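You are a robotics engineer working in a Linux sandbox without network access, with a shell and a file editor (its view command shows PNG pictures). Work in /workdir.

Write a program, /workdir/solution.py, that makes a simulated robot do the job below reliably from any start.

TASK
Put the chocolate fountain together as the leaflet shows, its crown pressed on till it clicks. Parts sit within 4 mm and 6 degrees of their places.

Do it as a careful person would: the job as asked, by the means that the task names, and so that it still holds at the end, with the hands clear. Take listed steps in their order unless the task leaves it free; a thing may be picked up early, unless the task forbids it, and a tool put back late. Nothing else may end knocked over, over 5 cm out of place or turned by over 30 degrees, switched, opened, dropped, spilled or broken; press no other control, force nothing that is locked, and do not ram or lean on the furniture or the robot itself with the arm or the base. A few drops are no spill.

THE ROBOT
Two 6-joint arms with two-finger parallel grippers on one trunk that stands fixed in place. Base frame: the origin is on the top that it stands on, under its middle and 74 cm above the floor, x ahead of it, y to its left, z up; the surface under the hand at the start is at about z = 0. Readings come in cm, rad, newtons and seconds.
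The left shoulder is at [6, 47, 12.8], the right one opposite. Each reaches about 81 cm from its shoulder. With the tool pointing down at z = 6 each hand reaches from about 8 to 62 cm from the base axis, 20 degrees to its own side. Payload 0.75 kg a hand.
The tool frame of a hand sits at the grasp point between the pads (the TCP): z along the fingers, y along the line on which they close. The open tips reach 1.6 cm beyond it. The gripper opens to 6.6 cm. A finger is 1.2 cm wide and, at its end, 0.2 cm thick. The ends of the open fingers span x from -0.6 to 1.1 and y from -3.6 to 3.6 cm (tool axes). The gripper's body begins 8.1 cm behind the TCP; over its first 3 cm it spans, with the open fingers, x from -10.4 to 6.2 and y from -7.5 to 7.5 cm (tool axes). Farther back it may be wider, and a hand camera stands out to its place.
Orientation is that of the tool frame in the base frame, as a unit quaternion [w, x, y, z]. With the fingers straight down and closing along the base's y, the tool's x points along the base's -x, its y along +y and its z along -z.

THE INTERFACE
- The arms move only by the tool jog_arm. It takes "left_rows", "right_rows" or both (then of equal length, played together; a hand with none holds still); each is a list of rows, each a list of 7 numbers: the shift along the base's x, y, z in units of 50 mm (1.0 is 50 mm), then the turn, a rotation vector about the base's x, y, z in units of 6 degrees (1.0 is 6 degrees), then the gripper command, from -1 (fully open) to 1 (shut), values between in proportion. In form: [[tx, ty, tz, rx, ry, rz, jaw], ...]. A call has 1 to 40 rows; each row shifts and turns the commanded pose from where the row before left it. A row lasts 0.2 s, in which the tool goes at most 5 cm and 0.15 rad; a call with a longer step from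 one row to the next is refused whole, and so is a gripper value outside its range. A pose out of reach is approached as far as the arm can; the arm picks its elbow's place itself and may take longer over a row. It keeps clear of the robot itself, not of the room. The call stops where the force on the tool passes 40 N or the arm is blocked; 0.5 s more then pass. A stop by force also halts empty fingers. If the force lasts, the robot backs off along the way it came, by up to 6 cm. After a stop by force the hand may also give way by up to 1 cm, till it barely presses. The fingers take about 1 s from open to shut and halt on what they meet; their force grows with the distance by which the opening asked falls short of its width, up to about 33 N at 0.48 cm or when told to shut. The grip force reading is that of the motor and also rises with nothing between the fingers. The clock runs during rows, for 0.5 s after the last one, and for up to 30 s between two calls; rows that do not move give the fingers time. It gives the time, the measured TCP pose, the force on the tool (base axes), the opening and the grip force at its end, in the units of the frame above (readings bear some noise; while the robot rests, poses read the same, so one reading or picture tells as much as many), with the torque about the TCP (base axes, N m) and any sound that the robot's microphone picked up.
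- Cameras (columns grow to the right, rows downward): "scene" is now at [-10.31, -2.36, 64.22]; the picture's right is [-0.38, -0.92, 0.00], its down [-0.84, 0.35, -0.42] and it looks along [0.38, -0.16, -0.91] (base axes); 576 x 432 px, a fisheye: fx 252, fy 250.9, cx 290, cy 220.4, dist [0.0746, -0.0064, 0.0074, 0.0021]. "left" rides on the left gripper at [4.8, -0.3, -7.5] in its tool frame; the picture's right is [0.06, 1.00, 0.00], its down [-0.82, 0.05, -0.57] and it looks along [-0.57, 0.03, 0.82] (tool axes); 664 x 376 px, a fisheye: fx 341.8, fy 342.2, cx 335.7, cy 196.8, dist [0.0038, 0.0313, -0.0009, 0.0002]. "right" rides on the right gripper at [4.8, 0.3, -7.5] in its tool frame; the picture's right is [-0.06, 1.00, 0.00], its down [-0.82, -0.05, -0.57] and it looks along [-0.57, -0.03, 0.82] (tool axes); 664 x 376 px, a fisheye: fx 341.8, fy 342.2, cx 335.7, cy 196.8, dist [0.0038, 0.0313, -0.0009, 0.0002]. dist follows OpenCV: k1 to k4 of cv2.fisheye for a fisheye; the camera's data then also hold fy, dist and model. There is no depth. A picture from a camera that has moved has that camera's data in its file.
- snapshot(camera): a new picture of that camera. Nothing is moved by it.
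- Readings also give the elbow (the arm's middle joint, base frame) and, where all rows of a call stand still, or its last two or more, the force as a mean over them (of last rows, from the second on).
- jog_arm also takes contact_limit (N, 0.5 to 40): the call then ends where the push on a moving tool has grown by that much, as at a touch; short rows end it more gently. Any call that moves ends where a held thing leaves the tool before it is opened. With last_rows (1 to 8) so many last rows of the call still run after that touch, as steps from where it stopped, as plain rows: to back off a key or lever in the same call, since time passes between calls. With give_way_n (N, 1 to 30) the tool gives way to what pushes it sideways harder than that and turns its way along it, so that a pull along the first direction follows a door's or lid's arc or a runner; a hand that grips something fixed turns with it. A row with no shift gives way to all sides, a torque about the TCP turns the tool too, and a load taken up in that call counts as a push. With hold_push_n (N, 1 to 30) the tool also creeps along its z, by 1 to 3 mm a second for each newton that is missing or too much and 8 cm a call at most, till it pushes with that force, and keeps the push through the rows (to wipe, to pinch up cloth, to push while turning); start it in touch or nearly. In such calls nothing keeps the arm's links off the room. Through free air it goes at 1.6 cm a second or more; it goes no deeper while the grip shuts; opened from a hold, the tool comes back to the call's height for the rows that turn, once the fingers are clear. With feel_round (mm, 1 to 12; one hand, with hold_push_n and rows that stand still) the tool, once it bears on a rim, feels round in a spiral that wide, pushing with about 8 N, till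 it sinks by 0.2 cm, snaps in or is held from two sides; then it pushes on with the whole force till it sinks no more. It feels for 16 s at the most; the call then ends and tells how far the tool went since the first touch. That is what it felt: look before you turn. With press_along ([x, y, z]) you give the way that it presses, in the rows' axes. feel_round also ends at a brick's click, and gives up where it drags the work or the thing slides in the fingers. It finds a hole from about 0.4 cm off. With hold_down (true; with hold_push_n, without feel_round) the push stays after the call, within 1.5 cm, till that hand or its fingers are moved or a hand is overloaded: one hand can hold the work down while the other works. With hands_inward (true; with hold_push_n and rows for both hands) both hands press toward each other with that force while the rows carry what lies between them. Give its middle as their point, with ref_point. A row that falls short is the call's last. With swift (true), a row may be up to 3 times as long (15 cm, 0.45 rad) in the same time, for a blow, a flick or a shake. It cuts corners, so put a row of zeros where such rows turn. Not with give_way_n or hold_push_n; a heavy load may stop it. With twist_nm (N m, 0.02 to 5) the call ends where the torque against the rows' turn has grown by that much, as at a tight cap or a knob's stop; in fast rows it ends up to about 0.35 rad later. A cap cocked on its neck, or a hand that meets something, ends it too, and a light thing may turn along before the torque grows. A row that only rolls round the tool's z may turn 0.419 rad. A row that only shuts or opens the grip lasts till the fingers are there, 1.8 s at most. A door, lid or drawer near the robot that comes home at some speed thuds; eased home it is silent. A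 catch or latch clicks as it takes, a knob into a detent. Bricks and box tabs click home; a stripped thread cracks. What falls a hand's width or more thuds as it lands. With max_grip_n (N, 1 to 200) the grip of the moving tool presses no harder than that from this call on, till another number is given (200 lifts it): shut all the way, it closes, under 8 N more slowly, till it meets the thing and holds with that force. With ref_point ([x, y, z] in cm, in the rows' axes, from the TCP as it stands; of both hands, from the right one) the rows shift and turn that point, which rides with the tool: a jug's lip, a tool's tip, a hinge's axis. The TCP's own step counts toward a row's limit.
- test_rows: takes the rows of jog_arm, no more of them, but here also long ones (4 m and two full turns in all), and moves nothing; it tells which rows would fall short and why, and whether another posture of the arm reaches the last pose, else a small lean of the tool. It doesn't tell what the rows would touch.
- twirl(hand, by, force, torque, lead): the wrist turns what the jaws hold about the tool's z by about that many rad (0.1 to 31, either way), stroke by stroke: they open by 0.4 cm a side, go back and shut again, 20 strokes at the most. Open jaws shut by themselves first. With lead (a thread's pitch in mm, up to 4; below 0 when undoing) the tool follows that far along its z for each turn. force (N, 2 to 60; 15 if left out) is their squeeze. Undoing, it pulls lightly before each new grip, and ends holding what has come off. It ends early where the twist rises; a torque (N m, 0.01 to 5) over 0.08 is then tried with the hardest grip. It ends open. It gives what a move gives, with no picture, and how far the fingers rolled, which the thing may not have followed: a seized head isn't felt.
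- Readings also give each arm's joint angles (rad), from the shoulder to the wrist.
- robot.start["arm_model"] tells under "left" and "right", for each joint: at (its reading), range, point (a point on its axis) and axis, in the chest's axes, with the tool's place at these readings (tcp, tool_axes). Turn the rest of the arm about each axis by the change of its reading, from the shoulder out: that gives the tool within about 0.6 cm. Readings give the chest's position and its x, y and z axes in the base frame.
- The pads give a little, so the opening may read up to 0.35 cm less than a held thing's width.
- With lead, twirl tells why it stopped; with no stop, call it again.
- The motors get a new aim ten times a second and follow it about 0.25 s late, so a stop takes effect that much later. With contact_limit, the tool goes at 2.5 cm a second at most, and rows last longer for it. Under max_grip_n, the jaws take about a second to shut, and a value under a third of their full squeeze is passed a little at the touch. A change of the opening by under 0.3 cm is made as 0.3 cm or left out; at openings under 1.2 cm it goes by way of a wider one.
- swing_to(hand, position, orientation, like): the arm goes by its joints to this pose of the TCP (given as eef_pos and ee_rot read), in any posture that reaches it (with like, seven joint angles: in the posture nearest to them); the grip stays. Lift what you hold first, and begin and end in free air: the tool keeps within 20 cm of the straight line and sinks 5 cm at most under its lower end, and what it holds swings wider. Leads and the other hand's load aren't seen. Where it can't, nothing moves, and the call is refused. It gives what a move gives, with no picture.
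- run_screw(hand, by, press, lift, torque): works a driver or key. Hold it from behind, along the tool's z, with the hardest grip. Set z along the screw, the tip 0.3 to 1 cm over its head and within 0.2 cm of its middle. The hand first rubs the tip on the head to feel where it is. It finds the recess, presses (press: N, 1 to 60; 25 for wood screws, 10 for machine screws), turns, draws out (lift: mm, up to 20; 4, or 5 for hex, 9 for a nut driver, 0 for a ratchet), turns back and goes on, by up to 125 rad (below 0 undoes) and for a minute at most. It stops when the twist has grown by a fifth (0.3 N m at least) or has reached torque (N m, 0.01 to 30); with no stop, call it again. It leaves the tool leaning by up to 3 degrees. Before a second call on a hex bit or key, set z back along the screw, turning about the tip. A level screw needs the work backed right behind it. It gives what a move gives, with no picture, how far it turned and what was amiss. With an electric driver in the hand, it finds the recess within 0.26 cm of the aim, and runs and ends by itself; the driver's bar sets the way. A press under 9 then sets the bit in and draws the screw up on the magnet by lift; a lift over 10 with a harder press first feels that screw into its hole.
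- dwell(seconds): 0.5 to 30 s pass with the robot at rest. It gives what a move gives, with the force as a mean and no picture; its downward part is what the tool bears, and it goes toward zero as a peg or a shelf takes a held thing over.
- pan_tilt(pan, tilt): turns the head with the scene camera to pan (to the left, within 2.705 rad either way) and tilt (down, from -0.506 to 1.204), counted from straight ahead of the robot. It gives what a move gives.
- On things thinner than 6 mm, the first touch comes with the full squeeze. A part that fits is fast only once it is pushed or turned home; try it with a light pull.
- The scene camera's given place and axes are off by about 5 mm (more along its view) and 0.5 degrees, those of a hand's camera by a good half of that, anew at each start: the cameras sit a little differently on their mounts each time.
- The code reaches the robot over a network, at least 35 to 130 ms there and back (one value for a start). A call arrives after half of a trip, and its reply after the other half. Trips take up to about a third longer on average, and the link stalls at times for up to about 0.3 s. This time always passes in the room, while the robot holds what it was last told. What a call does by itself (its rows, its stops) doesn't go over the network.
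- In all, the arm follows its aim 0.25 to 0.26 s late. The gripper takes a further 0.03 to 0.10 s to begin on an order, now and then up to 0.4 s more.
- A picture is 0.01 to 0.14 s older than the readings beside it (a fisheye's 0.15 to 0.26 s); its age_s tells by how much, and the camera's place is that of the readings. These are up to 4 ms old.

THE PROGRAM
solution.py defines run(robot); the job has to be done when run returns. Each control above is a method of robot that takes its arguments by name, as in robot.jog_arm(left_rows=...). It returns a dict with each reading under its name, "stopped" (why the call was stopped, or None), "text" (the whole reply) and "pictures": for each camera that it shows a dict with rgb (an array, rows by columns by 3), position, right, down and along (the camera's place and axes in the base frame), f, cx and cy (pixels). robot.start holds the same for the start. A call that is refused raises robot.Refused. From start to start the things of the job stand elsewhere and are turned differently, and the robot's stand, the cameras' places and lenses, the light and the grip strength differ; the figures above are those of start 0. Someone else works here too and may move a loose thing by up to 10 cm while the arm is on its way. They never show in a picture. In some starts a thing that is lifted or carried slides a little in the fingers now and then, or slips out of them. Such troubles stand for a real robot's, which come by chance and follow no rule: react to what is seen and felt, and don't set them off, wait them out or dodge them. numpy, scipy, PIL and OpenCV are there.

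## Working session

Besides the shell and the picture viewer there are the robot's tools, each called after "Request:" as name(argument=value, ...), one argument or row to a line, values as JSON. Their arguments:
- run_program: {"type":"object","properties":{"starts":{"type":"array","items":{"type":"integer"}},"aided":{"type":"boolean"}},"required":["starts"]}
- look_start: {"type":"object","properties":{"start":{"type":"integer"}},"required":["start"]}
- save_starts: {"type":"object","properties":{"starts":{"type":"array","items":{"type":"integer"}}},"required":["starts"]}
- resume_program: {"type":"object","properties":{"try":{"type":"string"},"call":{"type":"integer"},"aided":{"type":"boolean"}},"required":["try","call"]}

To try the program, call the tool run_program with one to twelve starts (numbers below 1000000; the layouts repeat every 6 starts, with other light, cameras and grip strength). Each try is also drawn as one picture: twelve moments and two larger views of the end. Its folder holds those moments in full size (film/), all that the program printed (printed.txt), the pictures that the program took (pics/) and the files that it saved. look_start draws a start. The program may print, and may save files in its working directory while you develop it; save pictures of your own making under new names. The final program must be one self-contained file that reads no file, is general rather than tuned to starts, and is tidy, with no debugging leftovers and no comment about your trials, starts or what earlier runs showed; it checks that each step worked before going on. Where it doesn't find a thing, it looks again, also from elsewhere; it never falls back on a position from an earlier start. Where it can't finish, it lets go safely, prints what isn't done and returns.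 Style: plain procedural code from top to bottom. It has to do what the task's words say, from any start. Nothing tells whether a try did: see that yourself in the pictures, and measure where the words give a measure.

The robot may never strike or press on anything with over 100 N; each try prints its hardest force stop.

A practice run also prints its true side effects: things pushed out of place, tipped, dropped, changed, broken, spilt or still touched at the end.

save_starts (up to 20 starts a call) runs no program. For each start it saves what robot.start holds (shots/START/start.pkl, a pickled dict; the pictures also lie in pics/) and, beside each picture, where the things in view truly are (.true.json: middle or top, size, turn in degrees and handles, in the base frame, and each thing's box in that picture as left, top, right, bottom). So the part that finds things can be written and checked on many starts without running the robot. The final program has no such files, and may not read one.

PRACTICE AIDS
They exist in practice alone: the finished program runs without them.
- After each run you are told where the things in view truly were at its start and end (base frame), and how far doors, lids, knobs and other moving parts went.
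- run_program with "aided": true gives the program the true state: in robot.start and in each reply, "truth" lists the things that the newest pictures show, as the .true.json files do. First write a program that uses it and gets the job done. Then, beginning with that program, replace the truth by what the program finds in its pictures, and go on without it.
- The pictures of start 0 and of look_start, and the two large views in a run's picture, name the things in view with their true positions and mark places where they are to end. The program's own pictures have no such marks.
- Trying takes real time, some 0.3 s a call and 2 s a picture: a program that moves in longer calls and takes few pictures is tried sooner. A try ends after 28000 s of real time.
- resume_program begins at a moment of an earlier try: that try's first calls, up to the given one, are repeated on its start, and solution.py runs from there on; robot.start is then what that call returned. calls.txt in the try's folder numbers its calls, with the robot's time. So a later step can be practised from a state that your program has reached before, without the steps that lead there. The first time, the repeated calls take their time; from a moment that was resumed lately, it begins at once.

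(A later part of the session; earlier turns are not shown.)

```bash
cd /workdir/dev && wc -l src/*.py && cat src/a_head.py
```

```text
  275 src/a_head.py
  240 src/b_see.py
  225 src/c_move.py
  163 src/d_find.py
  210 src/e_job.py
   64 src/z_dev.py
 1177 total
"""Puts the chocolate fountain together: basin, column, auger, large, medium and small tier, crown.

The parts are round, so their rims are fitted to the edges in the pictures. One Kalman filter holds
the poses of the parts together with the errors of the joints and of the cameras' mounts. All moves
are planned in true coordinates and turned into the motors' coordinates with that filter.
Lengths are in cm, poses are 4 x 4 matrices, and a part's origin is the middle of its underside.
"""
import contextlib
import itertools
import time
from collections import namedtuple
from types import SimpleNamespace

import cv2
import numpy as np
from scipy.linalg import block_diag
from scipy.ndimage import map_coordinates
from scipy.spatial.transform import Rotation

DEG = np.pi / 180
HANDS = ("left", "right")
Step = namedtuple("Step", "hand grip width leans onto clear gates seat")

# solid: rings (bottom, top, inner radius, outer radius) that make up the part.
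# rims: circles (radius, height, +1 if brighter inside and -1 if darker, 1 if it always shows well).
# sides: cylinders (radius, bottom, top) that make its outline from the side.
SHAPES = {
    "base": dict(
        solid=[(0, 0.8, 0, 7.9), (0.8, 4, 0, 7.2), (4, 7, 0, 6.6), (7, 9.4, 0.75, 1.2)],
        rims=[(6.6, 7, 1, 1), (1.2, 9.4, -1, 0), (1.2, 7, -1, 0), (0.75, 9.4, -1, 0), (0.55, 9.2, 1, 0)]),
    "basin": dict(
        solid=[(0, 0.5, 1.24, 7), (0.4, 2.3, 2.5, 2.8), (0.3, 2.1, 6.8, 8.5), (1.9, 3.4, 8.3, 9.6)],
        rims=[(9.62, 3.4, 1, 1), (1.24, 0.4, -1, 1), (2.54, 2.4, -1, 0), (2.39, 0.4, 1, 0)]),
    "column": dict(
        solid=[(0, 6.1, 1.3, 2.35), (6.1, 9.9, 1.3, 2.1), (9.9, 13.3, 1.3, 1.85), (13.3, 16.5, 1.28, 1.58), (16.5, 16.65, 1.3, 1.55)],
        rims=[(1.57, 16.6, 1, 1), (1.31, 16.5, -1, 1), (1.84, 13.3, 1, 0), (2.08, 9.9, 1, 0), (2.34, 6.1, 1, 0)],
        sides=[(2.35, 0.8, 5.6), (2.1, 6.8, 9.5)]),
    "auger": dict(
        solid=[(0, 3.2, 0, 0.45), (3.2, 14.8, 0, 1.2), (14.8, 18.4, 0, 0.45)],
        rims=[(0.45, 18.4, 1, 1)],
        sides=[(0.42, 0.8, 2.6), (0.45, 2.8, 6.8), (0.45, 7, 11)]),
    "large tier": dict(
        solid=[(0, 1.5, 5.5, 7), (1.5, 3, 2.6, 5.5), (3, 4.6, 2.13, 2.5)],
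        rims=[(2.12, 4.6, -1, 1), (2.49, 4.6, 1, 0)]),
    "medium tier": dict(
        solid=[(0, 1.3, 4.4, 5.6), (1.3, 2.6, 2.3, 4.5), (2.6, 4.2, 1.87, 2.25)],
        rims=[(1.88, 4.2, -1, 1), (2.26, 4.2, 1, 0)]),
    "small tier": dict(
        solid=[(0, 1.1, 3.3, 4.3), (1.1, 2.2, 2.1, 3.5), (2.2, 3.8, 1.62, 2)],
        rims=[(1.62, 3.8, -1, 1), (2.01, 3.8, 1, 0)]),
    "crown": dict(
        solid=[(0, 1.1, 1.6, 2), (1.1, 1.4, 1.27, 2.3), (1.4, 2.7, 2.3, 2.6)],
        rims=[(2.6, 2.73, 1, 1), (1.275, 1.43, -1, 1), (2.27, 2.73, -1, 0)]),
}
SEARCH_ORDER = ("base", "basin", "large tier", "medium tier", "small tier", "column", "crown", "auger")
LEAST_SCORE = {"column": 0.45, "crown": 0.45, "basin": 0.5, "auger": 0.75}

# In the leaflet's order. grip: height on the part at which it is taken, width: its width there,
# leans: how the hand may lean, best first. The rest are heights of the part's origin over that of the
# part it goes onto: clear: above everything, gates: where it enters a close fit, seat: home.
STEPS = {
    "basin": Step("left", 2.05, 5.6, (35, 25), "base", clear=11.5, gates=[9.4], seat=7),
    "column": Step("left", 15.3, 3.16, (58, 50, 66), "basin", clear=4.7, gates=[2.4], seat=0.4),
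    "auger": Step("left", 18, 0.9, (55, 47, 63), "column", clear=19, gates=[16.6, 13.4], seat=-0.4),
    "large tier": Step("right", 4.45, 5, (55, 51), "column", clear=19.5, gates=[13.7, 7.3], seat=3.25),
    "medium tier": Step("right", 4.15, 4.5, (47, 53, 40), "column", clear=19.5, gates=[14, 11], seat=7.35),
    "small tier": Step("right", 3.65, 4, (45, 50, 38), "column", clear=19.5, gates=[14.5], seat=11.2),
    "crown": Step("right", 2.1, 5.2, (35, 42, 27), "column", clear=19, gates=[16.6], seat=15.5),
}
HOLDER = (0, 2.8, 0, 5.3)
AUGER_FOOT = 0.6
LEAFLET = (42, 19.3, 26.5)

# Outline of a finger as its hand's camera sees it, in the tool frame; y counts from its inner face.
FINGER = np.array([[-2.255, 0.488, -4.678], [-0.13, -0.079, 1.478], [0.796, 0.003, 1.696], [1.763, 2.008, -3.057]])
FULL_OPENING = 6.6
# Balls (x, y, z, radius) that cover a finger and the rest of the gripper, in the tool frame.
FINGER_BALLS = [(0.3, 0, 1, 0.6), (0, 0.6, -2, 1.6), (0, 1.2, -5, 2.8)]
HAND_BALLS = [(0, y, -8.8, 2.3) for y in (-6, -3, 0, 3, 6)] + [(0, 0, z, 3.4) for z in (-12, -16, -20)] + [
    (-8.7, -1, -11.8, 2.5), (-8.7, 1, -11.8, 2.5), (-6, 0, -12.8, 2.2), (5, -1, -8.6, 1.2), (5, 1, -8.6, 1.2)]
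# The mast's foot and pole and the arms' feet, as bodies (see below).
ROBOT_BODIES = np.array([(0, 0, 0, 10, 0, 4.5, 0), (6, 47, 0, 14, 0, 5, 0), (6, -47, 0, 14, 0, 5, 0)]
                        + [((10 - z) / 5, 0, z, z + 10, 0, 2.8, 0) for z in range(10, 60, 10)])
GRIP_POINT = np.array([0.25, 0, 0.6])
PARK = np.array([24, 50, 33])
# The first joint counts toward the robot's middle.
JOINT_LOW = np.array([-1.2, -1.7, 0.45, -2.9, 0.25, -3.0])
JOINT_HIGH = np.array([1.3, 1.17, 2.95, 2.9, 2.15, 3.0])
DEAD_BAND = np.array([0.28, 0.45, 0.35, 0.12, 0.05, 0.2]) * DEG
TRIAL_SHIFTS = np.array(list(itertools.product(np.linspace(-1, 1, 31) ** 3 * 0.4 + np.linspace(-0.4, 0.4, 31), repeat=3)))
JOINT_PLAY = np.array([0.2, 0.12, 0.12, 0.15, 0.15, 0.15]) * DEG


class Trouble(Exception):
    """A step that did not work."""


W = SimpleNamespace()


# ---------------------------------------------------------------- geometry

def turn(vector):
    return cv2.Rodrigues(np.asarray(vector, float))[0]


def turn_vector(matrix):
    return Rotation.from_matrix(matrix).as_rotvec()


def pose(position, rotation=None):
    result = np.eye(4)
    result[:3, 3] = position
    if rotation is not None:
        result[:3, :3] = rotation
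    return result


def place(frame, points):
    return np.asarray(points, float) @ frame[:3, :3].T + frame[:3, 3]


def raised(frame, by):
    return pose([0, 0, by]) @ frame


def length(vectors):
    return np.linalg.norm(vectors, axis=-1)


def attitude(heading, lean):
    """The fingers lean by `lean` degrees from straight down toward `heading`, the camera above them."""
    return turn([0, 0, heading * DEG]) @ turn([0, -lean * DEG, 0]) @ np.diag([1.0, -1, -1])


def heading_of(frame):
    return np.arctan2(frame[0, 1], -frame[1, 1]) / DEG % 360


def side(hand):
    return 1 if hand == "left" else -1


def shoulder(hand):
    return np.array([6, 47 * side(hand), 12.8])


def forward(hand, q):
    """The tool's pose and the elbow's place for six joint angles."""
    upper = turn([0, 0, q[0]]) @ turn([0, q[1], 0])
    fore = upper @ turn([0, q[2], 0])
    tool = fore @ turn([0, 0, q[3]]) @ turn([0, q[4], 0]) @ turn([0, 0, q[5]])
    elbow = shoulder(hand) + upper @ [6, 0, 30]
    return pose(elbow + 30 * fore[:, 2] + 20 * tool[:, 2], tool), elbow


def inverse(hand, tool):
    """Joint angles, elbow up, for a pose of the tool; beyond its reach the arm is stretched."""
    wrist = tool[:3, 3] - 20 * tool[:3, 2] - shoulder(hand)
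    reach, upper, crook = length(wrist), np.hypot(6, 30), np.arctan2(6, 30)
    q0 = np.arctan2(wrist[1], wrist[0])
    q1 = (np.arctan2(length(wrist[:2]), wrist[2]) - crook
          - np.arccos(np.clip((upper ** 2 + reach ** 2 - 900) / (2 * upper * reach), -1, 1)))
    q2 = np.pi + crook - np.arccos(np.clip((upper ** 2 + 900 - reach ** 2) / (60 * upper), -1, 1))
    rest = (turn([0, 0, q0]) @ turn([0, q1 + q2, 0])).T @ tool[:3, :3]
    return np.array([q0, q1, q2, np.arctan2(rest[1, 2], rest[0, 2]),
                     np.arccos(np.clip(rest[2, 2], -1, 1)), np.arctan2(rest[2, 1], -rest[2, 0])])


# ---------------------------------------------------------------- the filter's state

def read_pose(hand):
    w, x, y, z = W.read[hand + "_ee_rot"]
    return pose(W.read[hand + "_eef_pos"], Rotation.from_quat([x, y, z, w]).as_matrix())


def given_pose(picture):
    u, _, vt = np.linalg.svd(np.array([picture["right"], picture["down"], picture["along"]], float).T)
    return pose(picture["position"], u @ vt)


def note(reply):
    W.read = reply
    W.joints = {hand: inverse(hand, read_pose(hand)) for hand in HANDS}
    return reply


def begin(robot):
    W.robot = robot
    note(robot.start)
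    spreads = {"scene": [0.6 * DEG] * 3 + [0.6] * 3}
    for hand in HANDS:
        spreads[hand] = [0.3 * DEG] * 3 + [0.3] * 3
        spreads[hand, "offset"] = np.array([2.5, 1.5, 1.5, 4, 3, 3]) * DEG
        spreads[hand, "play"] = JOINT_PLAY
    for name in SHAPES:
        spreads[name] = np.ones(5)
    ends = np.cumsum([len(spread) for spread in spreads.values()])
    W.at = {key: np.arange(end - len(spreads[key]), end) for key, end in zip(spreads, ends)}
    W.x = np.zeros(ends[-1])
    W.cov = np.diag(np.concatenate(list(spreads.values())) ** 2)
    W.mount = {hand: np.linalg.inv(read_pose(hand)) @ given_pose(robot.start["pictures"][hand]) for hand in HANDS}
    W.seen_joints = dict(W.joints)
    W.jaw = {hand: -1.0 for hand in HANDS}
    W.lag = {hand: np.zeros(6) for hand in HANDS}
    W.known, W.built, W.held, W.furniture = set(), [], {}, {}


def joint_error(hand, x):
    return x[W.at[hand, "offset"]] + x[W.at[hand, "play"]]


def hand_pose(hand, x=None):
    return forward(hand, W.joints[hand] + joint_error(hand, W.x if x is None else x))[0]


def camera_pose(view, x):
    error = x[W.at[view.camera]]
    nominal = given_pose(view.picture) if view.camera == "scene" else hand_pose(view.camera, x) @ W.mount[view.camera]
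    return nominal @ pose(error[3:], turn(error[:3]))


def part_pose(name, x=None):
    """A held part's state counts from where it was gripped, with y along the fingers' closing line."""
    state = (W.x if x is None else x)[W.at[name]]
    own = pose(state[:3], turn([state[3], state[4], 0]))
    if name in W.held:
        hand, frame = W.held[name]
        return hand_pose(hand, x) @ frame @ own @ pose([0, 0, -STEPS[name].grip])
    return own


def spot(name):
    return part_pose(name)[:3, 3]


def footprint(name):
    return max(ring[3] for ring in SHAPES[name]["solid"])


def tilt_of(name):
    return np.arccos(min(1, part_pose(name)[2, 2])) / DEG


def set_part(name, position, across, up, tilt, axis=(0, 0, 1)):
    """Starts a part's estimate anew, with these spreads (cm, cm, degrees)."""
    at = W.at[name]
    W.x[at] = [*position, -np.arcsin(axis[1]), np.arcsin(axis[0])]
    W.cov[at, :] = W.cov[:, at] = 0
    W.cov[at, at] = np.array([across, across, up, tilt * DEG, tilt * DEG]) ** 2
    W.known.add(name)


def loosen(name, across, up, tilt):
    at = W.at[name]
    W.cov[at, at] += np.array([across, across, up, tilt * DEG, tilt * DEG]) ** 2


def loosen_load(name, amount):
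    """A held part slides and swivels mostly in the plane of the pads."""
    W.cov[W.at[name], W.at[name]] += (amount * np.array([0.1, 0.03, 0.15, 0.4 * DEG, 1.5 * DEG])) ** 2


def age_play():
    """The play in the joints is known the less, the farther they have moved since the last picture."""
    for hand in HANDS:
        keep = 0.95 * np.exp(-np.abs(W.joints[hand] - W.seen_joints[hand]).sum() / 0.6)
        at = W.at[hand, "play"]
        W.x[at] *= keep
        W.cov[at, :] *= keep
        W.cov[:, at] *= keep
        W.cov[at, at] += (1 - keep ** 2) * JOINT_PLAY ** 2
    W.seen_joints = dict(W.joints)
```

```bash
cd /workdir/dev && cat src/b_see.py
```

```text
# ---------------------------------------------------------------- seeing

def project(picture, camera, points):
    local = (points - camera[:3, 3]) @ camera[:3, :3]
    off_axis = length(local[..., :2]) + 1e-12
    angle = np.arctan2(off_axis, local[..., 2])
    bent = angle * np.polyval([*picture["dist"][::-1], 1], angle ** 2) / off_axis
    return local[..., :2] * bent[..., None] * [picture["f"], picture["fy"]] + [picture["cx"], picture["cy"]]


def sample(image, pixels):
    return map_coordinates(image, [pixels[..., 1], pixels[..., 0]], order=1, mode="nearest")


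def layers(grey, lift):
    """A grey picture and its slopes; `lift` is the most by which these count more in dark places."""
    soft = cv2.GaussianBlur(grey, (0, 0), 1.3)
    gain = np.clip(100 / (soft + 10), 1, lift)
    slope = np.dstack([cv2.Sobel(soft, cv2.CV_32F, *way) * gain / 8 for way in ((1, 0), (0, 1))])
    return dict(grey=cv2.GaussianBlur(grey, (0, 0), 0.7), slope=slope, gain=gain)


def against(view, backdrop):
    """What has come into a view since its backdrop was taken from the same place, bright on dark."""
    now, before = (cv2.GaussianBlur(one.picture["rgb"].astype(np.float32), (0, 0), 0.6) + 1 for one in (view, backdrop))
    change = length(now - before * np.median(now / before, axis=(0, 1)))
    return SimpleNamespace(**{**vars(view), **layers(change * 110 / now.mean(), 1.5), "outline": True})


def take_view(camera):
    time.sleep(0.2)
    picture = W.robot.snapshot(camera=camera)["pictures"][camera]
    age_play()
    grey = picture["rgb"].astype(np.float32).mean(axis=2)
    view = SimpleNamespace(camera=camera, picture=picture, outline=False, **layers(grey * 110 / np.clip(grey.mean(), 60, 160), 3))
    view.blocked = np.zeros(grey.shape, np.uint8)
    if camera != "scene":
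        for sign in (-1, 1):
            corners = finger_corners(camera, sign)
            corners[0] += 0.1 * (corners[0] - corners[1])
            corners[3] += 0.1 * (corners[2] - corners[3])
            outline = project(picture, camera_pose(view, W.x), place(hand_pose(camera), corners))
            far = [[2000 * sign, outline[3, 1]], [2000 * sign, 2000], [outline[0, 0], 2000]]
            cv2.fillPoly(view.blocked, [np.vstack([outline, far]).round().astype(np.int32)], 1)
        view.blocked = cv2.dilate(view.blocked, np.ones((9, 9), np.uint8))
    return view


def finger_corners(hand, sign):
    return (FINGER + [0, W.read[hand + "_opening"] / 2, 0]) * [1, sign, 1]


def hidden(points, eye):
    """Which of the points lie behind a part, seen from `eye`."""
    result = np.zeros(len(points), bool)
    for name in W.known:
        back = np.linalg.inv(part_pose(name))
        start = place(back, points)
        ray = place(back, eye) - start
        ray[np.abs(ray[:, 2]) < 1e-6, 2] = 1e-6
        nearest = -(start[:, :2] * ray[:, :2]).sum(axis=1) / (length(ray[:, :2]) ** 2 + 1e-9)
        for low, high, inner, outer in SHAPES[name]["solid"]:
            ends = np.sort(np.clip((np.array([[low + 0.05], [high - 0.05]]) - start[:, 2]) / ray[:, 2], 0, 1), axis=0)
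            first, last, least = (length(start[:, :2] + s[:, None] * ray[:, :2]) for s in (*ends, np.clip(nearest, *ends)))
            result |= (ends[1] > ends[0]) & (np.maximum(first, last) > inner + 0.04) & (least < outer - 0.04)
    return result


def part_lines(view, name, eye):
    """Yields a part's edges as points, tangents and outward directions in its own frame."""
    shape = SHAPES[name]
    for radius, height, sign, sure in [] if view.outline else shape["rims"]:
        count = int(np.clip(2 * radius * view.picture["f"] / length(eye - [0, 0, height]), 16, 120))
        angle = np.arange(count) * 2 * np.pi / count
        out = np.stack([np.cos(angle), np.sin(angle), 0 * angle], axis=1)
        yield radius * out + [0, 0, height], np.cross([0, 0, 1], out), out, sign, sure
    sides = shape["sides"] if view.outline else []
    if name == "auger" and not view.outline:
        # Its plain upper end and, seen from high above, the flights as one cylinder.
        sides = [(0.45, 15.6, 18.3)] + [(1.17, 4, 14)] * bool(length(eye[:2]) < 0.45 * (eye[2] - 9))
    for radius, low, high in sides:
        if length(eye[:2]) > 1.2 * radius:
            for angle in np.arctan2(eye[1], eye[0]) + np.arccos(radius / length(eye[:2])) * np.array([-1, 1]):
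                heights = np.linspace(low, high, 14)[:, None]
                out, up = np.tile([np.cos(angle), np.sin(angle), 0], (14, 1)), np.tile([0, 0, 1.0], (14, 1))
                yield radius * out + heights * up, up, out, 1, 1


def finger_lines(hand):
    for sign in (-1, 1):
        corners = finger_corners(hand, sign)
        for k, count in enumerate((30, 5, 25)):
            along = np.tile(corners[k + 1] - corners[k], (count, 1))
            share = np.linspace(0.25, 0.75, count) if k == 1 else np.linspace(0.05, 0.95, count)
            out = np.tile([0.5 * k, -sign * (k < 2), k / 2], (count, 1))
            yield corners[k] + share[:, None] * along, along, out, -1, 1


def frame_of(view, name, x):
    return hand_pose(view.camera, x) if name == "fingers" else part_pose(name, x)


def expected_edges(view, name, x):
    """The points of a part's (or the fingers') edges that should show in the picture, or None."""
    camera, frame = camera_pose(view, x), frame_of(view, name, x)
    eye = place(np.linalg.inv(frame), camera[:3, 3])
    lines = list(finger_lines(view.camera) if name == "fingers" else part_lines(view, name, eye))
    points, along, out = (np.vstack([line[k] for line in lines]) for k in range(3))
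    line = np.repeat(np.arange(len(lines)), [len(one[0]) for one in lines])
    sign, sure = (np.array([one[k] for one in lines])[line] for k in (3, 4))
    pixels, ahead, outside = (project(view.picture, camera, place(frame, points + 0.01 * step)) for step in (0, along, out))
    normal = (ahead - pixels)[:, ::-1] * [1, -1]
    normal *= np.sign(((outside - pixels) * normal).sum(axis=1))[:, None] / (length(normal)[:, None] + 1e-12)
    keep = ((pixels > 4) & (pixels < np.array(view.grey.shape[::-1]) - 5)).all(axis=1)
    if name != "fingers":
        keep[keep] = view.blocked[pixels[keep, 1].astype(int), pixels[keep, 0].astype(int)] == 0
        keep[keep] = ~hidden(place(frame, points[keep]), camera[:3, 3])
        keep &= (name != "auger") | (place(frame, points)[:, 2] > HOLDER[1] + 0.5)
    if keep.sum() < 10:
        return None
    return SimpleNamespace(name=name, points=points[keep], normal=normal[keep], line=line[keep], sign=sign[keep],
                           sure=sure[keep] > 0, scale=view.picture["f"] / length(eye - points[keep]).mean())


def pixels_and_slopes(view, edges, x):
    """Where the edge points fall in the picture, and how that changes with the state."""
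    def pixels(state):
        return project(view.picture, camera_pose(view, state), place(frame_of(view, edges.name, state), edges.points))
    keys = {view.camera} | ({edges.name} & set(SHAPES))
    for hand in HANDS:
        holds = edges.name == "fingers" and view.camera == hand or W.held.get(edges.name, [None])[0] == hand
        if holds != (view.camera == hand):
            keys |= {(hand, "offset"), (hand, "play")}
    here = pixels(x)
    slopes = np.zeros((*here.shape, len(x)))
    for k in np.concatenate([W.at[key] for key in keys]):
        slopes[..., k] = (pixels(x + 1e-5 * np.eye(len(x))[k]) - here) / 1e-5
    return here, slopes


def seek(view, name, x, root):
    """Searches a part along the three ways in which its picture is least certain.

    The state is x plus root times unit noise. Gives the narrowed x and root, or None if it isn't there."""
    edges = expected_edges(view, name, x)
    if edges is None:
        return None
    pixels, slopes = pixels_and_slopes(view, edges, x)
    moves = slopes @ root
    _, sizes, ways = np.linalg.svd(np.einsum("nk,nkj->nj", edges.normal, moves), full_matrices=False)
    ways, sizes = ways[:3], sizes[:3] / np.sqrt(len(pixels))
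    steps = np.maximum(0.8 / np.maximum(sizes, 1e-3), 0.1)
    grid = np.array(list(itertools.product(*(step * np.arange(-int(3.6 / step), int(3.6 / step) + 1) for step in steps))))
    grid = grid[length(grid) < 4.2]
    every = slice(None, None, 1 + len(pixels) // 120)
    shifts, weight = (moves @ ways.T)[every], np.where(edges.sure, 1, 0.4)[every]
    inward = (-edges.normal * edges.sign[:, None])[every]
    scores = []
    for chunk in np.array_split(grid, 1 + len(grid) // 4000):
        where = np.rint(pixels[every] + np.einsum("nkj,gj->gnk", shifts, chunk)).astype(int)
        u, v = (np.clip(where[..., k], 0, view.grey.shape[1 - k] - 1) for k in (0, 1))
        slope = view.slope[v, u]
        match = np.tanh((slope * inward).sum(axis=2) / 8) * (slope * inward).sum(axis=2) ** 2 / (length(slope) ** 2 + 1)
        scores.append(match @ weight / weight.sum())
    scores = np.concatenate(scores)
    best = np.argmax(scores - 0.004 * length(grid) ** 2)
    if scores[best] < 0.2:
        return None
    shrink = 1 - np.minimum(1, steps)
    return x + root @ ways.T @ grid[best], root - (root @ ways.T * shrink) @ ways


def nearest_edge(view, edges, pixels, reach):
    """How far along its normal each point is from the strongest edge near it, and whether there is one."""
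    along = np.arange(-reach - 1, reach + 1.01, 0.5)
    grey = sample(view.grey, pixels[:, None] + along[:, None] * edges.normal[:, None])
    drop, along = (grey[:, :-2] - grey[:, 2:]) * edges.sign[:, None], along[1:-1]
    peak = np.clip((drop * np.exp(-0.5 * (along / reach) ** 2)).argmax(axis=1), 1, len(along) - 2)
    before, top, after = (drop[np.arange(len(peak)), peak + k] for k in (-1, 0, 1))
    fine = np.clip(0.5 * (before - after) / np.minimum(before - 2 * top + after, -1e-6), -1, 1)
    return along[peak] + 0.5 * fine, top * sample(view.gain, pixels) > 6


def fit_edges(view, names, x, root):
    """Pulls the state onto the picture's edges. Gives it, its covariance and each part's share of matched points."""
    size = len(x)
    noise = np.linalg.solve(root, x - W.x)
    for reach in (4, 3, 2, 1.5):
        x = W.x + root @ noise
        found = []
        for edges in filter(None, (expected_edges(view, name, x) for name in names)):
            pixels, slopes = pixels_and_slopes(view, edges, x)
            found.append((edges, np.einsum("nk,nkj->nj", edges.normal, slopes) @ root, *nearest_edge(view, edges, pixels, reach)))
        if not found:
            return W.x, W.cov, {}
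        # Each line may be off as a whole, by blur, light or its model: three more unknowns for each.
        biases = []
        for edges, *_ in found:
            modes = np.column_stack([np.full(len(edges.line), np.hypot(0.25, 0.012 * edges.scale)), 0.12 * edges.normal])
            biases.append(np.hstack([modes * (edges.line == line)[:, None] for line in np.unique(edges.line)]))
        slopes = np.hstack([np.vstack([one[1] for one in found]), block_diag(*biases)])
        gaps, shows = (np.concatenate([one[k] for one in found]) for k in (2, 3))
        step = np.zeros(slopes.shape[1])
        for _ in range(6):
            weight = shows / (1 + ((gaps - slopes @ step) / (0.3 * reach)) ** 2) / 0.35 ** 2
            information = slopes.T @ (slopes * weight[:, None]) + np.eye(len(step))
            step = np.linalg.solve(information, slopes.T @ (weight * gaps) - np.pad(noise, (0, len(step) - size)))
        noise = noise + step[:size]
    matched = np.split(shows & (np.abs(gaps - slopes @ step) < 0.7), np.cumsum([len(one[2]) for one in found])[:-1])
    shares = {one[0].name: np.average(good, weights=np.where(one[0].sure, 1, 0.15)) for one, good in zip(found, matched)}
    return W.x + root @ noise, root @ np.linalg.inv(information)[:size, :size] @ root.T, shares


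def update(view, first=(), fingers=False, only=False):
    """Corrects the state from a picture. Gives the names of the parts that it shows where they are expected."""
    root = np.linalg.cholesky(W.cov + 1e-12 * np.eye(len(W.x)))
    usable = W.known - ({"auger"} if view.camera == "scene" else set())
    usable -= {name for name, (hand, _) in W.held.items() if hand != view.camera and not view.outline}
    names = ["fingers"] * fingers + [name for name in dict.fromkeys([*first, *SHAPES]) if name in usable][:1 if only else None]
    x, narrowed, seen = W.x, root, []
    for name in names:
        result = seek(view, name, x, narrowed)
        if result:
            x, narrowed = result
            seen.append(name)
    while seen:
        fitted, cov, shares = fit_edges(view, seen, x, root)
        good = [name for name in seen if shares.get(name, 0) > 0.42]
        if good == seen:
            W.x, W.cov = fitted, cov
            break
        seen = good
    dev_view(view, first, seen, names)  #dev
    return seen


def look(camera, *first, fingers=False):
    return update(take_view(camera), first, fingers)
```

```bash
cd /workdir/dev && cat src/c_move.py src/d_find.py
```

```text
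# ---------------------------------------------------------------- room to move
# A body is an upright ring (x, y, bottom, top, inner radius, outer radius) with a padding all round.

def balls(centres, radii):
    centres = np.asarray(centres, float)
    return np.column_stack([centres, centres[:, 2], 0 * centres[:, :2], np.broadcast_to(radii, len(centres))])


def part_bodies(name, frame):
    rings = np.array(SHAPES[name]["solid"], float)
    middles = place(frame, rings[:, :2].mean(axis=1)[:, None] * [0, 0, 1])
    return np.column_stack([middles[:, :2], frame[2, 3] + rings[:, :2], rings[:, 2:], np.zeros(len(rings))])


def hand_bodies(hand, tool):
    """Balls that cover the arm from the elbow on; the first six are the fingers."""
    half = W.read[hand + "_opening"] / 2
    own = np.array([(x, sign * (half + y), z, radius) for x, y, z, radius in FINGER_BALLS for sign in (-1, 1)] + HAND_BALLS)
    wrist, elbow = place(tool, [0, 0, -20]), forward(hand, inverse(hand, tool))[1]
    return np.vstack([balls(place(tool, own[:, :3]), own[:, 3]), balls(np.linspace(wrist, elbow, 7)[1:], 3)])


def obstacles(hand, names):
    other = HANDS[hand == "left"]
    bodies = [hand_bodies(other, hand_pose(other)), ROBOT_BODIES, *W.furniture.values()]
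    return np.vstack(bodies + [part_bodies(name, part_pose(name)) for name in names])


def gap(moving, fixed):
    apart = length(moving[:, None, :2] - fixed[:, :2])
    across = np.maximum(apart - fixed[:, 5], fixed[:, 4] - apart) - moving[:, None, 5]
    upward = np.maximum(moving[:, None, 2] - fixed[:, 3], fixed[:, 2] - moving[:, None, 3])
    return (np.hypot(across.clip(0), upward.clip(0)) - moving[:, None, 6] - fixed[:, 6]).min(initial=99)


def room(hand, tools, near=()):
    """The free space round the arm and its load at each pose. Fingers and load may touch the parts in `near`."""
    standing = W.known - {name for name, (holder, _) in W.held.items() if holder == hand}
    everything, far = obstacles(hand, standing), obstacles(hand, standing - set(near))
    loads = {name: np.linalg.inv(hand_pose(hand)) @ part_pose(name) for name in W.known - standing}
    result = []
    for tool in tools:
        bodies = hand_bodies(hand, tool)
        front = np.vstack([bodies[:6]] + [part_bodies(name, tool @ frame) * [1, 1, 1, 1, 0, 1, 1] for name, frame in loads.items()])
        lowest = bodies[6:] if near else np.vstack([front, bodies])
        result.append(min(gap(front, far), gap(bodies[6:], everything), (lowest[:, 2] - lowest[:, 6]).min()))
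    return np.array(result)


def slack(hand, tool):
    """How far the joints are from their limits, in rad."""
    q = inverse(hand, tool) - joint_error(hand, W.x)
    q[0] *= -side(hand)
    return min((q - JOINT_LOW).min(), (JOINT_HIGH - q).min())


def spread_out(keys, step):
    """Poses along the straight lines through the keys. Each key comes twice, so that the arm catches up."""
    poses = [keys[0]]
    for start, end in zip(keys, keys[1:]):
        shift, spin = end[:3, 3] - start[:3, 3], turn_vector(end[:3, :3] @ start[:3, :3].T)
        count = int(np.ceil(max(length(shift), 30 * length(spin)) / step - 1e-6))
        poses += [pose(start[:3, 3] + shift * k / count, turn(spin * k / count) @ start[:3, :3]) for k in range(1, count + 1)]
        poses += [end] * (count > 0)
    return poses


def ways(hand, goal):
    """Yields key poses of clear ways to the goal: up, across (perhaps by a stop on the way) and down."""
    start = hand_pose(hand)
    least = min(0, slack(hand, start) - 0.02)
    halfway = turn(turn_vector(goal[:3, :3] @ start[:3, :3].T) / 2) @ start[:3, :3]
    middle = (start[:2, 3] + goal[:2, 3]) / 2
    stops = [[], [(start[:2, 3], goal[:3, :3])], [(goal[:2, 3], start[:3, :3])]]
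    stops += [[(middle + shift, halfway)] for shift in ([8, 0], [-8, 0], [0, 10 * side(hand)], [12, 12 * side(hand)])]
    heights = np.arange(max(start[2, 3], goal[2, 3]), 50, 4)
    routes = [[start, goal]] + [
        [start] + [pose([*xy, height], rotation) for xy, rotation in
                   [(start[:2, 3], start[:3, :3]), *stop, (goal[:2, 3], goal[:3, :3])]] + [goal]
        for stop in stops for height in heights]
    tight = []
    for keys in routes:
        poses = spread_out(keys, 2.5)
        if all(slack(hand, tool) > least for tool in poses):
            space = room(hand, poses)
            ends = [space[k].clip(0) + 0.3 * length(np.array(poses)[:, :3, 3] - poses[k][:3, 3]) for k in (0, -1)]
            spare = (space - np.minimum(3, np.minimum(*ends))).min()
            if spare > -0.05:
                yield keys
            elif spare > -2 and space.min() > min(0.3, space[0] - 0.05):
                tight.append((-spare, len(tight), keys))
    yield from (keys for *_, keys in sorted(tight))


# ---------------------------------------------------------------- moving

def motor_joints(hand, tools):
    return np.array([inverse(hand, tool) - joint_error(hand, W.x) for tool in tools])


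def rows_along(hand, joints):
    poses = [forward(hand, q)[0] for q in joints]
    return [[*((end[:3, 3] - start[:3, 3]) / 5).tolist(),
             *(turn_vector(end[:3, :3] @ start[:3, :3].T) / (6 * DEG)).tolist(), W.jaw[hand]]
            for start, end in zip(poses, poses[1:])]


def play(hand, rows, **options):
    for first in range(0, len(rows), 40):
        reply = note(W.robot.jog_arm(**{hand + "_rows": rows[first:first + 40]}, **options))
        if reply["stopped"]:
            raise Trouble(f"the {hand} arm was stopped: {reply['stopped']}")


def follow(hand, keys, step=None):
    loaded = any(holder == hand for holder, _ in W.held.values())
    joints = motor_joints(hand, spread_out([hand_pose(hand), *keys], step or (2.5 if loaded else 4)))
    for change in np.diff(joints, axis=0):
        W.lag[hand] = np.clip(W.lag[hand] + change, -DEAD_BAND, DEAD_BAND)
    play(hand, rows_along(hand, joints))


def shift_by(hand, shift, step=None):
    follow(hand, [pose(shift) @ hand_pose(hand)], step)


def set_jaw(hand, jaw):
    W.jaw[hand] = float(jaw)
    play(hand, [[0, 0, 0, 0, 0, 0, W.jaw[hand]]] * 2)


def allowed(hand, keys):
    try:
        return "every row is in reach" in W.robot.test_rows(**{hand + "_rows": rows_along(hand, motor_joints(hand, keys))})["text"]
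    except W.robot.Refused:
        return False


def go_best(hand, options, near=()):
    """Of the options (cost, poses), goes to the first pose of the best one whose poses are all clear and in reach."""
    rated = []
    for cost, poses in options:
        margin = min(slack(hand, tool) for tool in poses)
        space = room(hand, spread_out(poses, 3), near).min() if margin > 0 else 0
        if space > 0.2:
            rated.append((cost - min(space, 3) - 5 * min(margin, 0.3), len(rated), poses))
    for *_, poses in sorted(rated)[:20]:
        for keys in itertools.islice(ways(hand, poses[0]), 2):
            if allowed(hand, keys + poses[1:]):
                log('go', hand, poses[0][:3, 3], 'heading %.0f lean %.0f' % (heading_of(poses[0]), np.degrees(np.arccos(-poses[0][2, 2]))), 'room %.1f slack %.2f' % (room(hand, poses, near).min(), min(slack(hand, p) for p in poses)), 'keys', len(keys), 'top %.0f' % max(k[2, 3] for k in keys), 'way room %.1f' % room(hand, spread_out(keys, 2)).min())  #dev
                follow(hand, keys[1:])
                return poses
    raise Trouble(f"the {hand} hand finds no clear way")


def park(hand):
    if length(hand_pose(hand)[:2, 3] - [PARK[0], PARK[1] * side(hand)]) > 5:
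        go_best(hand, [(lean / 20, [pose(PARK * [1, side(hand), 1], attitude(180, lean))]) for lean in (0, 20)])


def view_from(hand, point, distance, lean, heading):
    """Points the hand's camera at a point, as nearly from this distance and in this attitude as there is room for."""
    options = []
    for farther, leaning, turned in itertools.product((0, 5, 10), (0, -10, 10, 20), range(-60, 61, 15)):
        rotation = attitude(heading + turned, lean + leaning)
        camera = pose([0, 0, 0], rotation) @ W.mount[hand]
        tool = pose(point - place(camera, [0, 0, distance + farther]), rotation)
        options.append((farther / 4 + abs(leaning) / 8 + abs(turned) / 20, [tool]))
    go_best(hand, options)


def miss(hand, goal, point):
    """How far a point of the tool is from its goal, and the turn that is missing."""
    now = hand_pose(hand)
    return place(goal, point) - place(now, point), turn_vector(goal[:3, :3] @ now[:3, :3].T)


def steer(hand, point, shift):
    """Shifts a point of the tool finely.

    The arm takes turns only in coarse steps, so its aim is just shifted. A joint stands still while its aim
    crosses its dead band; the shift is the one that moves the point best for all that."""
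    q, lag = W.joints[hand], W.lag[hand]
    true = q + joint_error(hand, W.x)
    per_shift = np.array([inverse(hand, pose(way) @ read_pose(hand)) - q for way in 1e-4 * np.eye(3)]) / 1e-4
    levers = np.array([place(forward(hand, true + way)[0] - hand_pose(hand), point) for way in 1e-4 * np.eye(6)]) / 1e-4
    aims = shift + TRIAL_SHIFTS
    changes = aims @ per_shift
    moves = (lag + changes - np.clip(lag + changes, -DEAD_BAND, DEAD_BAND)) @ levers
    best = np.argmin(length((moves - shift) * [1, 1, 0.4]) ** 2 + 0.005 * length(TRIAL_SHIFTS) ** 2)
    count = 1 + int(length(aims[best]) / 0.8)
    play(hand, [[*(aims[best] / 5 / count).tolist(), 0, 0, 0, W.jaw[hand]]] * count)
    W.lag[hand] = np.clip(lag + changes[best] - (W.joints[hand] - q), -DEAD_BAND, DEAD_BAND)


def descend(hand, goal, point, stride, within=9.0, upright=True):
    """Goes down to the goal in steps, steering a point of the tool to within a distance of the line above it.

    With `upright` the tool's turn is put right too. Gives False, with the pressure taken off, if something is in the way."""
    owed, free = 0, W.read[hand + "_contact_force"][2] + 5
    for count in range(90):
        shift, spin = miss(hand, goal, point)
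        log('   down', shift, np.degrees(spin), 'owed %.2f' % owed, 'F', W.read[hand + '_contact_force'])  #dev
        if W.read[hand + "_contact_force"][2] > free + 8 or owed > 1:
            break
        if upright and count < 4 and length(spin) > 0.9 * DEG:
            now = hand_pose(hand)
            rotation = turn(0.8 * spin) @ now[:3, :3]
            follow(hand, [pose(place(now, point) + shift * [0.8, 0.8, 0.1] - rotation @ point, rotation)], 1.5)
            continue
        drop = np.clip(-0.8 * shift[2], 0.15, stride if owed < 0.4 else 0.25)
        if shift[2] > -0.1:
            if length(shift[:2]) < within:
                return True
            drop, within = -0.5 * shift[2], 1.08 * within
        elif owed < 0.4 and length(shift[:2]) > 0.5 - 0.1 * shift[2]:
            drop = 0.1
        steer(hand, point, np.array([*(0.7 * (owed < 0.4) * shift[:2]), -drop]))
        moved = miss(hand, goal, point)[0][2] - shift[2]
        owed = max(0, owed + drop - moved)
        if moved > 0.6 * drop:
            owed, free = 0.5 * owed, (free + W.read[hand + "_contact_force"][2]) / 2
    steer(hand, point, np.array([0, 0, 0.5 * owed]))
    return False

# ---------------------------------------------------------------- finding things on the table

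CELL = 0.25
GRID = np.stack(np.meshgrid(np.arange(-20, 62, CELL), np.arange(-56, 56, CELL), indexing="ij"), axis=-1)


def plainness(view):
    """1 where the picture is grey or white, as the parts are, and 0 where it is tinted like the table."""
    rgb = cv2.GaussianBlur(view.picture["rgb"].astype(np.float32), (0, 0), 0.8) + 4
    tint = (rgb[..., 0] - rgb[..., 2]) / rgb.sum(axis=2)
    table = np.array(list(itertools.product(np.arange(2, 42.0), np.arange(-35, 35.0), [0])))
    pixels = project(view.picture, camera_pose(view, W.x), table)
    pixels = pixels[((pixels > 0) & (pixels < tint.shape[::-1])).all(axis=1)]
    usual = np.percentile(sample(tint, pixels), 75) if len(pixels) else 0
    return np.clip(1.3 - 1.5 * tint / max(0.05, usual), 0, 1).astype(np.float32)


def table_scores(view, names):
    """For each part a map of how well it would match the picture, standing at each cell of the table."""
    camera = camera_pose(view, W.x)

    def flat(image, height):
        points = np.dstack([GRID, np.full(GRID.shape[:2], height)])
        pixels = project(view.picture, camera, points).astype(np.float32)
        return cv2.remap(image, pixels[..., 0], pixels[..., 1], cv2.INTER_LINEAR)

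    def offsets(radius):
        span = CELL * np.arange(-int(radius / CELL) - 2, int(radius / CELL) + 3)
        return np.stack(np.meshgrid(span, span, indexing="ij"), axis=-1)

    def band(image, height, inner, outer):
        distance = length(offsets(outer))
        kernel = ((distance >= inner) & (distance <= outer)).astype(np.float32)
        return cv2.filter2D(flat(image, height), -1, kernel / kernel.sum())

    def rim(radius, height, sign):
        slope = np.stack(np.gradient(flat(view.grey, height)), axis=-1)
        slope /= np.hypot(length(slope), 10)[..., None]
        out = offsets(radius)
        ring = np.exp(-0.5 * ((length(out) - radius) / 0.15) ** 2)
        kernel = -sign * out / radius * (ring / ring.sum())[..., None]
        return sum(cv2.filter2D(slope[..., k], -1, kernel[..., k]) for k in (0, 1))

    plain = plainness(view)
    light = plain * np.clip((view.grey - 50) / 50, 0, 1)
    dark = np.clip((75 - view.grey) / 35, 0, 1)
    scores = {}
    for name in names:
        rims, outer = SHAPES[name]["rims"], footprint(name)
        if name == "base":
            terms = [rim(*rims[0][:3]), band(light, 7, 2.5, 6), band(dark, 8.2, 0, 1)]
        elif name == "basin":
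            terms = [rim(*rims[0][:3]), rim(*rims[1][:3]), band(light, 2, 3, 8.5)]
        elif name == "column":
            terms = [rim(*rims[1][:3]), band(dark, 16.6, 0, 1), band(light, 16.6, 1.3, 1.6),
                     1 - np.mean([band(light, height, 2.9, 3.9) for height in (4, 10)], axis=0),
                     np.mean([rim(radius - 0.3, height, -1) + rim(radius, height, 1) for radius, height, *_ in rims[2:]], axis=0) * 3]
        elif name == "auger":
            core = [band(light, height, 0, 0.4) for height in np.arange(5, 18.6, 1.5)]
            around = np.mean([band(light, height, 2, 3) for height in (5, 9, 13, 17)], axis=0)
            ends = 1 - (band(light, 21, 0, 0.5) + band(plain, 1, 1.5, 3)) / 2
            terms = [np.mean(core, axis=0), np.min(core, axis=0), 1.3 - 1.5 * around, ends]
        elif name == "crown":
            terms = [rim(*rims[0][:3]), rim(*rims[1][:3]), band(light, 2.2, 1.6, 2.5), 1 - band(light, 2, 3.2, 4.2)]
        else:
            terms = [rim(*rims[0][:3]), band(light, 1.5, outer - 2.2, outer - 1.2), band(light, 2.5, 2.6, outer - 1.2),
                     1 - band(light, 0, outer + 0.4, outer + 1.4)]
        scores[name] = np.mean(terms, axis=0) - 0.3 * (1 - np.min(terms, axis=0)) + 0.1
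    return scores


def stand(name, xy, spread):
    set_part(name, [*xy, AUGER_FOOT * (name == "auger")], spread, 0.02, 0.2)


def find(view, names, around=None):
    """Looks for these parts all over the table in a picture. Gives those that it doesn't show."""
    W.known -= set(names)
    scores, missing = table_scores(view, names), []
    for name in (name for name in SEARCH_ORDER if name in names):
        score = scores[name]
        for other in W.known - set(W.held):
            score[length(GRID - spot(other)[:2]) < 0.9 * (footprint(name) + footprint(other))] = 0
        if around is not None:
            score[length(GRID - around) > 20] = 0
        for _ in range(4):
            xy = GRID.reshape(-1, 2)[score.argmax()]
            if score.max() < LEAST_SCORE.get(name, 0.6):
                break
            stand(name, xy, 1.2)
            if name == "auger" and view.camera == "scene" or name in update(view, [name], only=True):
                log('found', name, spot(name), 'score %.2f' % score.max())  #dev
                break
            W.known.remove(name)
            score[length(GRID - xy) < 2] = 0
        missing += [name] * (name not in W.known)
    if "auger" in names and "auger" in W.known:
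        W.furniture["holder"] = np.array([[*spot("auger")[:2], *HOLDER, 0]])
    return missing


def find_leaflet(view):
    """The leaflet stands like a tent. Its front is pale, with the table before it and beside it."""
    width, depth, height = LEAFLET

    def front(across, up):
        across, up = (grid.ravel() for grid in np.meshgrid(across, up))
        return np.column_stack([depth / 2 * (up / height - 1), across, up])

    across, ends = np.linspace(-0.47, 0.47, 12) * width, np.array([-1, 1]) * width / 2
    inside = np.vstack([front(across, [0.8, 8, height - 1]), front(0.96 * ends, [2, 4, 6, 9])])
    outside = np.vstack([front(across, [-1]), front(1.05 * ends, [1, 3, 5])])
    plain = plainness(view)
    pale, camera = plain * np.clip((view.grey - 50) / 50, 0, 1), camera_pose(view, W.x)
    middles = np.array(list(itertools.product(np.arange(30, 65.0), np.arange(-50, 50, 1.5), [0])))
    best = (0, None)
    for yaw in np.arange(-40, 41, 2.5) * DEG:
        rotation = turn([0, 0, yaw])
        score = sum(sample(image, project(view.picture, camera, middles[:, None] + points @ rotation.T)).mean(axis=1)
                    for image, points in ((pale, inside), (1 - plain, outside))) / 2
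        best = max(best, (score.max(), pose(middles[score.argmax()], rotation)), key=lambda one: one[0])
    log('leaflet %.2f' % best[0], best[1][:2, 3], np.degrees(turn_vector(best[1][:3, :3]))[2])  #dev
    if best[0] > 0.65:
        face = front(np.linspace(*ends, 15), np.linspace(0.5, height, 10))
        W.furniture["leaflet"] = balls(place(best[1], np.vstack([face, face * [-1, 1, 1]])), 1.2)


def search(names):
    """Finds parts on the table: with the head's camera, turned if need be, and then with the hands' cameras."""
    for pan in (0, 0.5, -0.5):
        note(W.robot.pan_tilt(pan=pan, tilt=1.2))
        view = take_view("scene")
        update(view)
        names = find(view, names)
        if "leaflet" not in W.furniture:
            find_leaflet(view)
        if not names and "leaflet" in W.furniture:
            return
    for hand, (x, y) in itertools.product(HANDS, ((10, 25), (28, 20), (15, 5))):
        if names:
            view_from(hand, np.array([x, y * side(hand), 0]), 42, 30, 180 + 30 * side(hand))
            view = take_view(hand)
            update(view)
            names = find(view, names)
            park(hand)
    if names:
        raise Trouble("not found: " + ", ".join(names))


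def calibrate(hand):
    """Views of the parts from several sides show the errors of the joints and of the camera's mount."""
    own = [name for name in STEPS if STEPS[name].hand == hand]
    views = [("base", 36, 30, 45), ("base", 28, 55, 70), (own[1], 30, 20, 0), (own[0], 28, 45, 20), ("base", 26, 20, 25)]
    good = 0
    for name, distance, lean, turned in views + views[::-1]:
        with contextlib.suppress(Trouble):
            view_from(hand, spot(name) + [0, 0, 4], distance, lean, 180 + turned * side(hand))
            good += len(look(hand, name, fingers=good < 2)) > 1
        if good == len(views):
            return
    raise Trouble(f"the {hand} camera doesn't show the parts")
```

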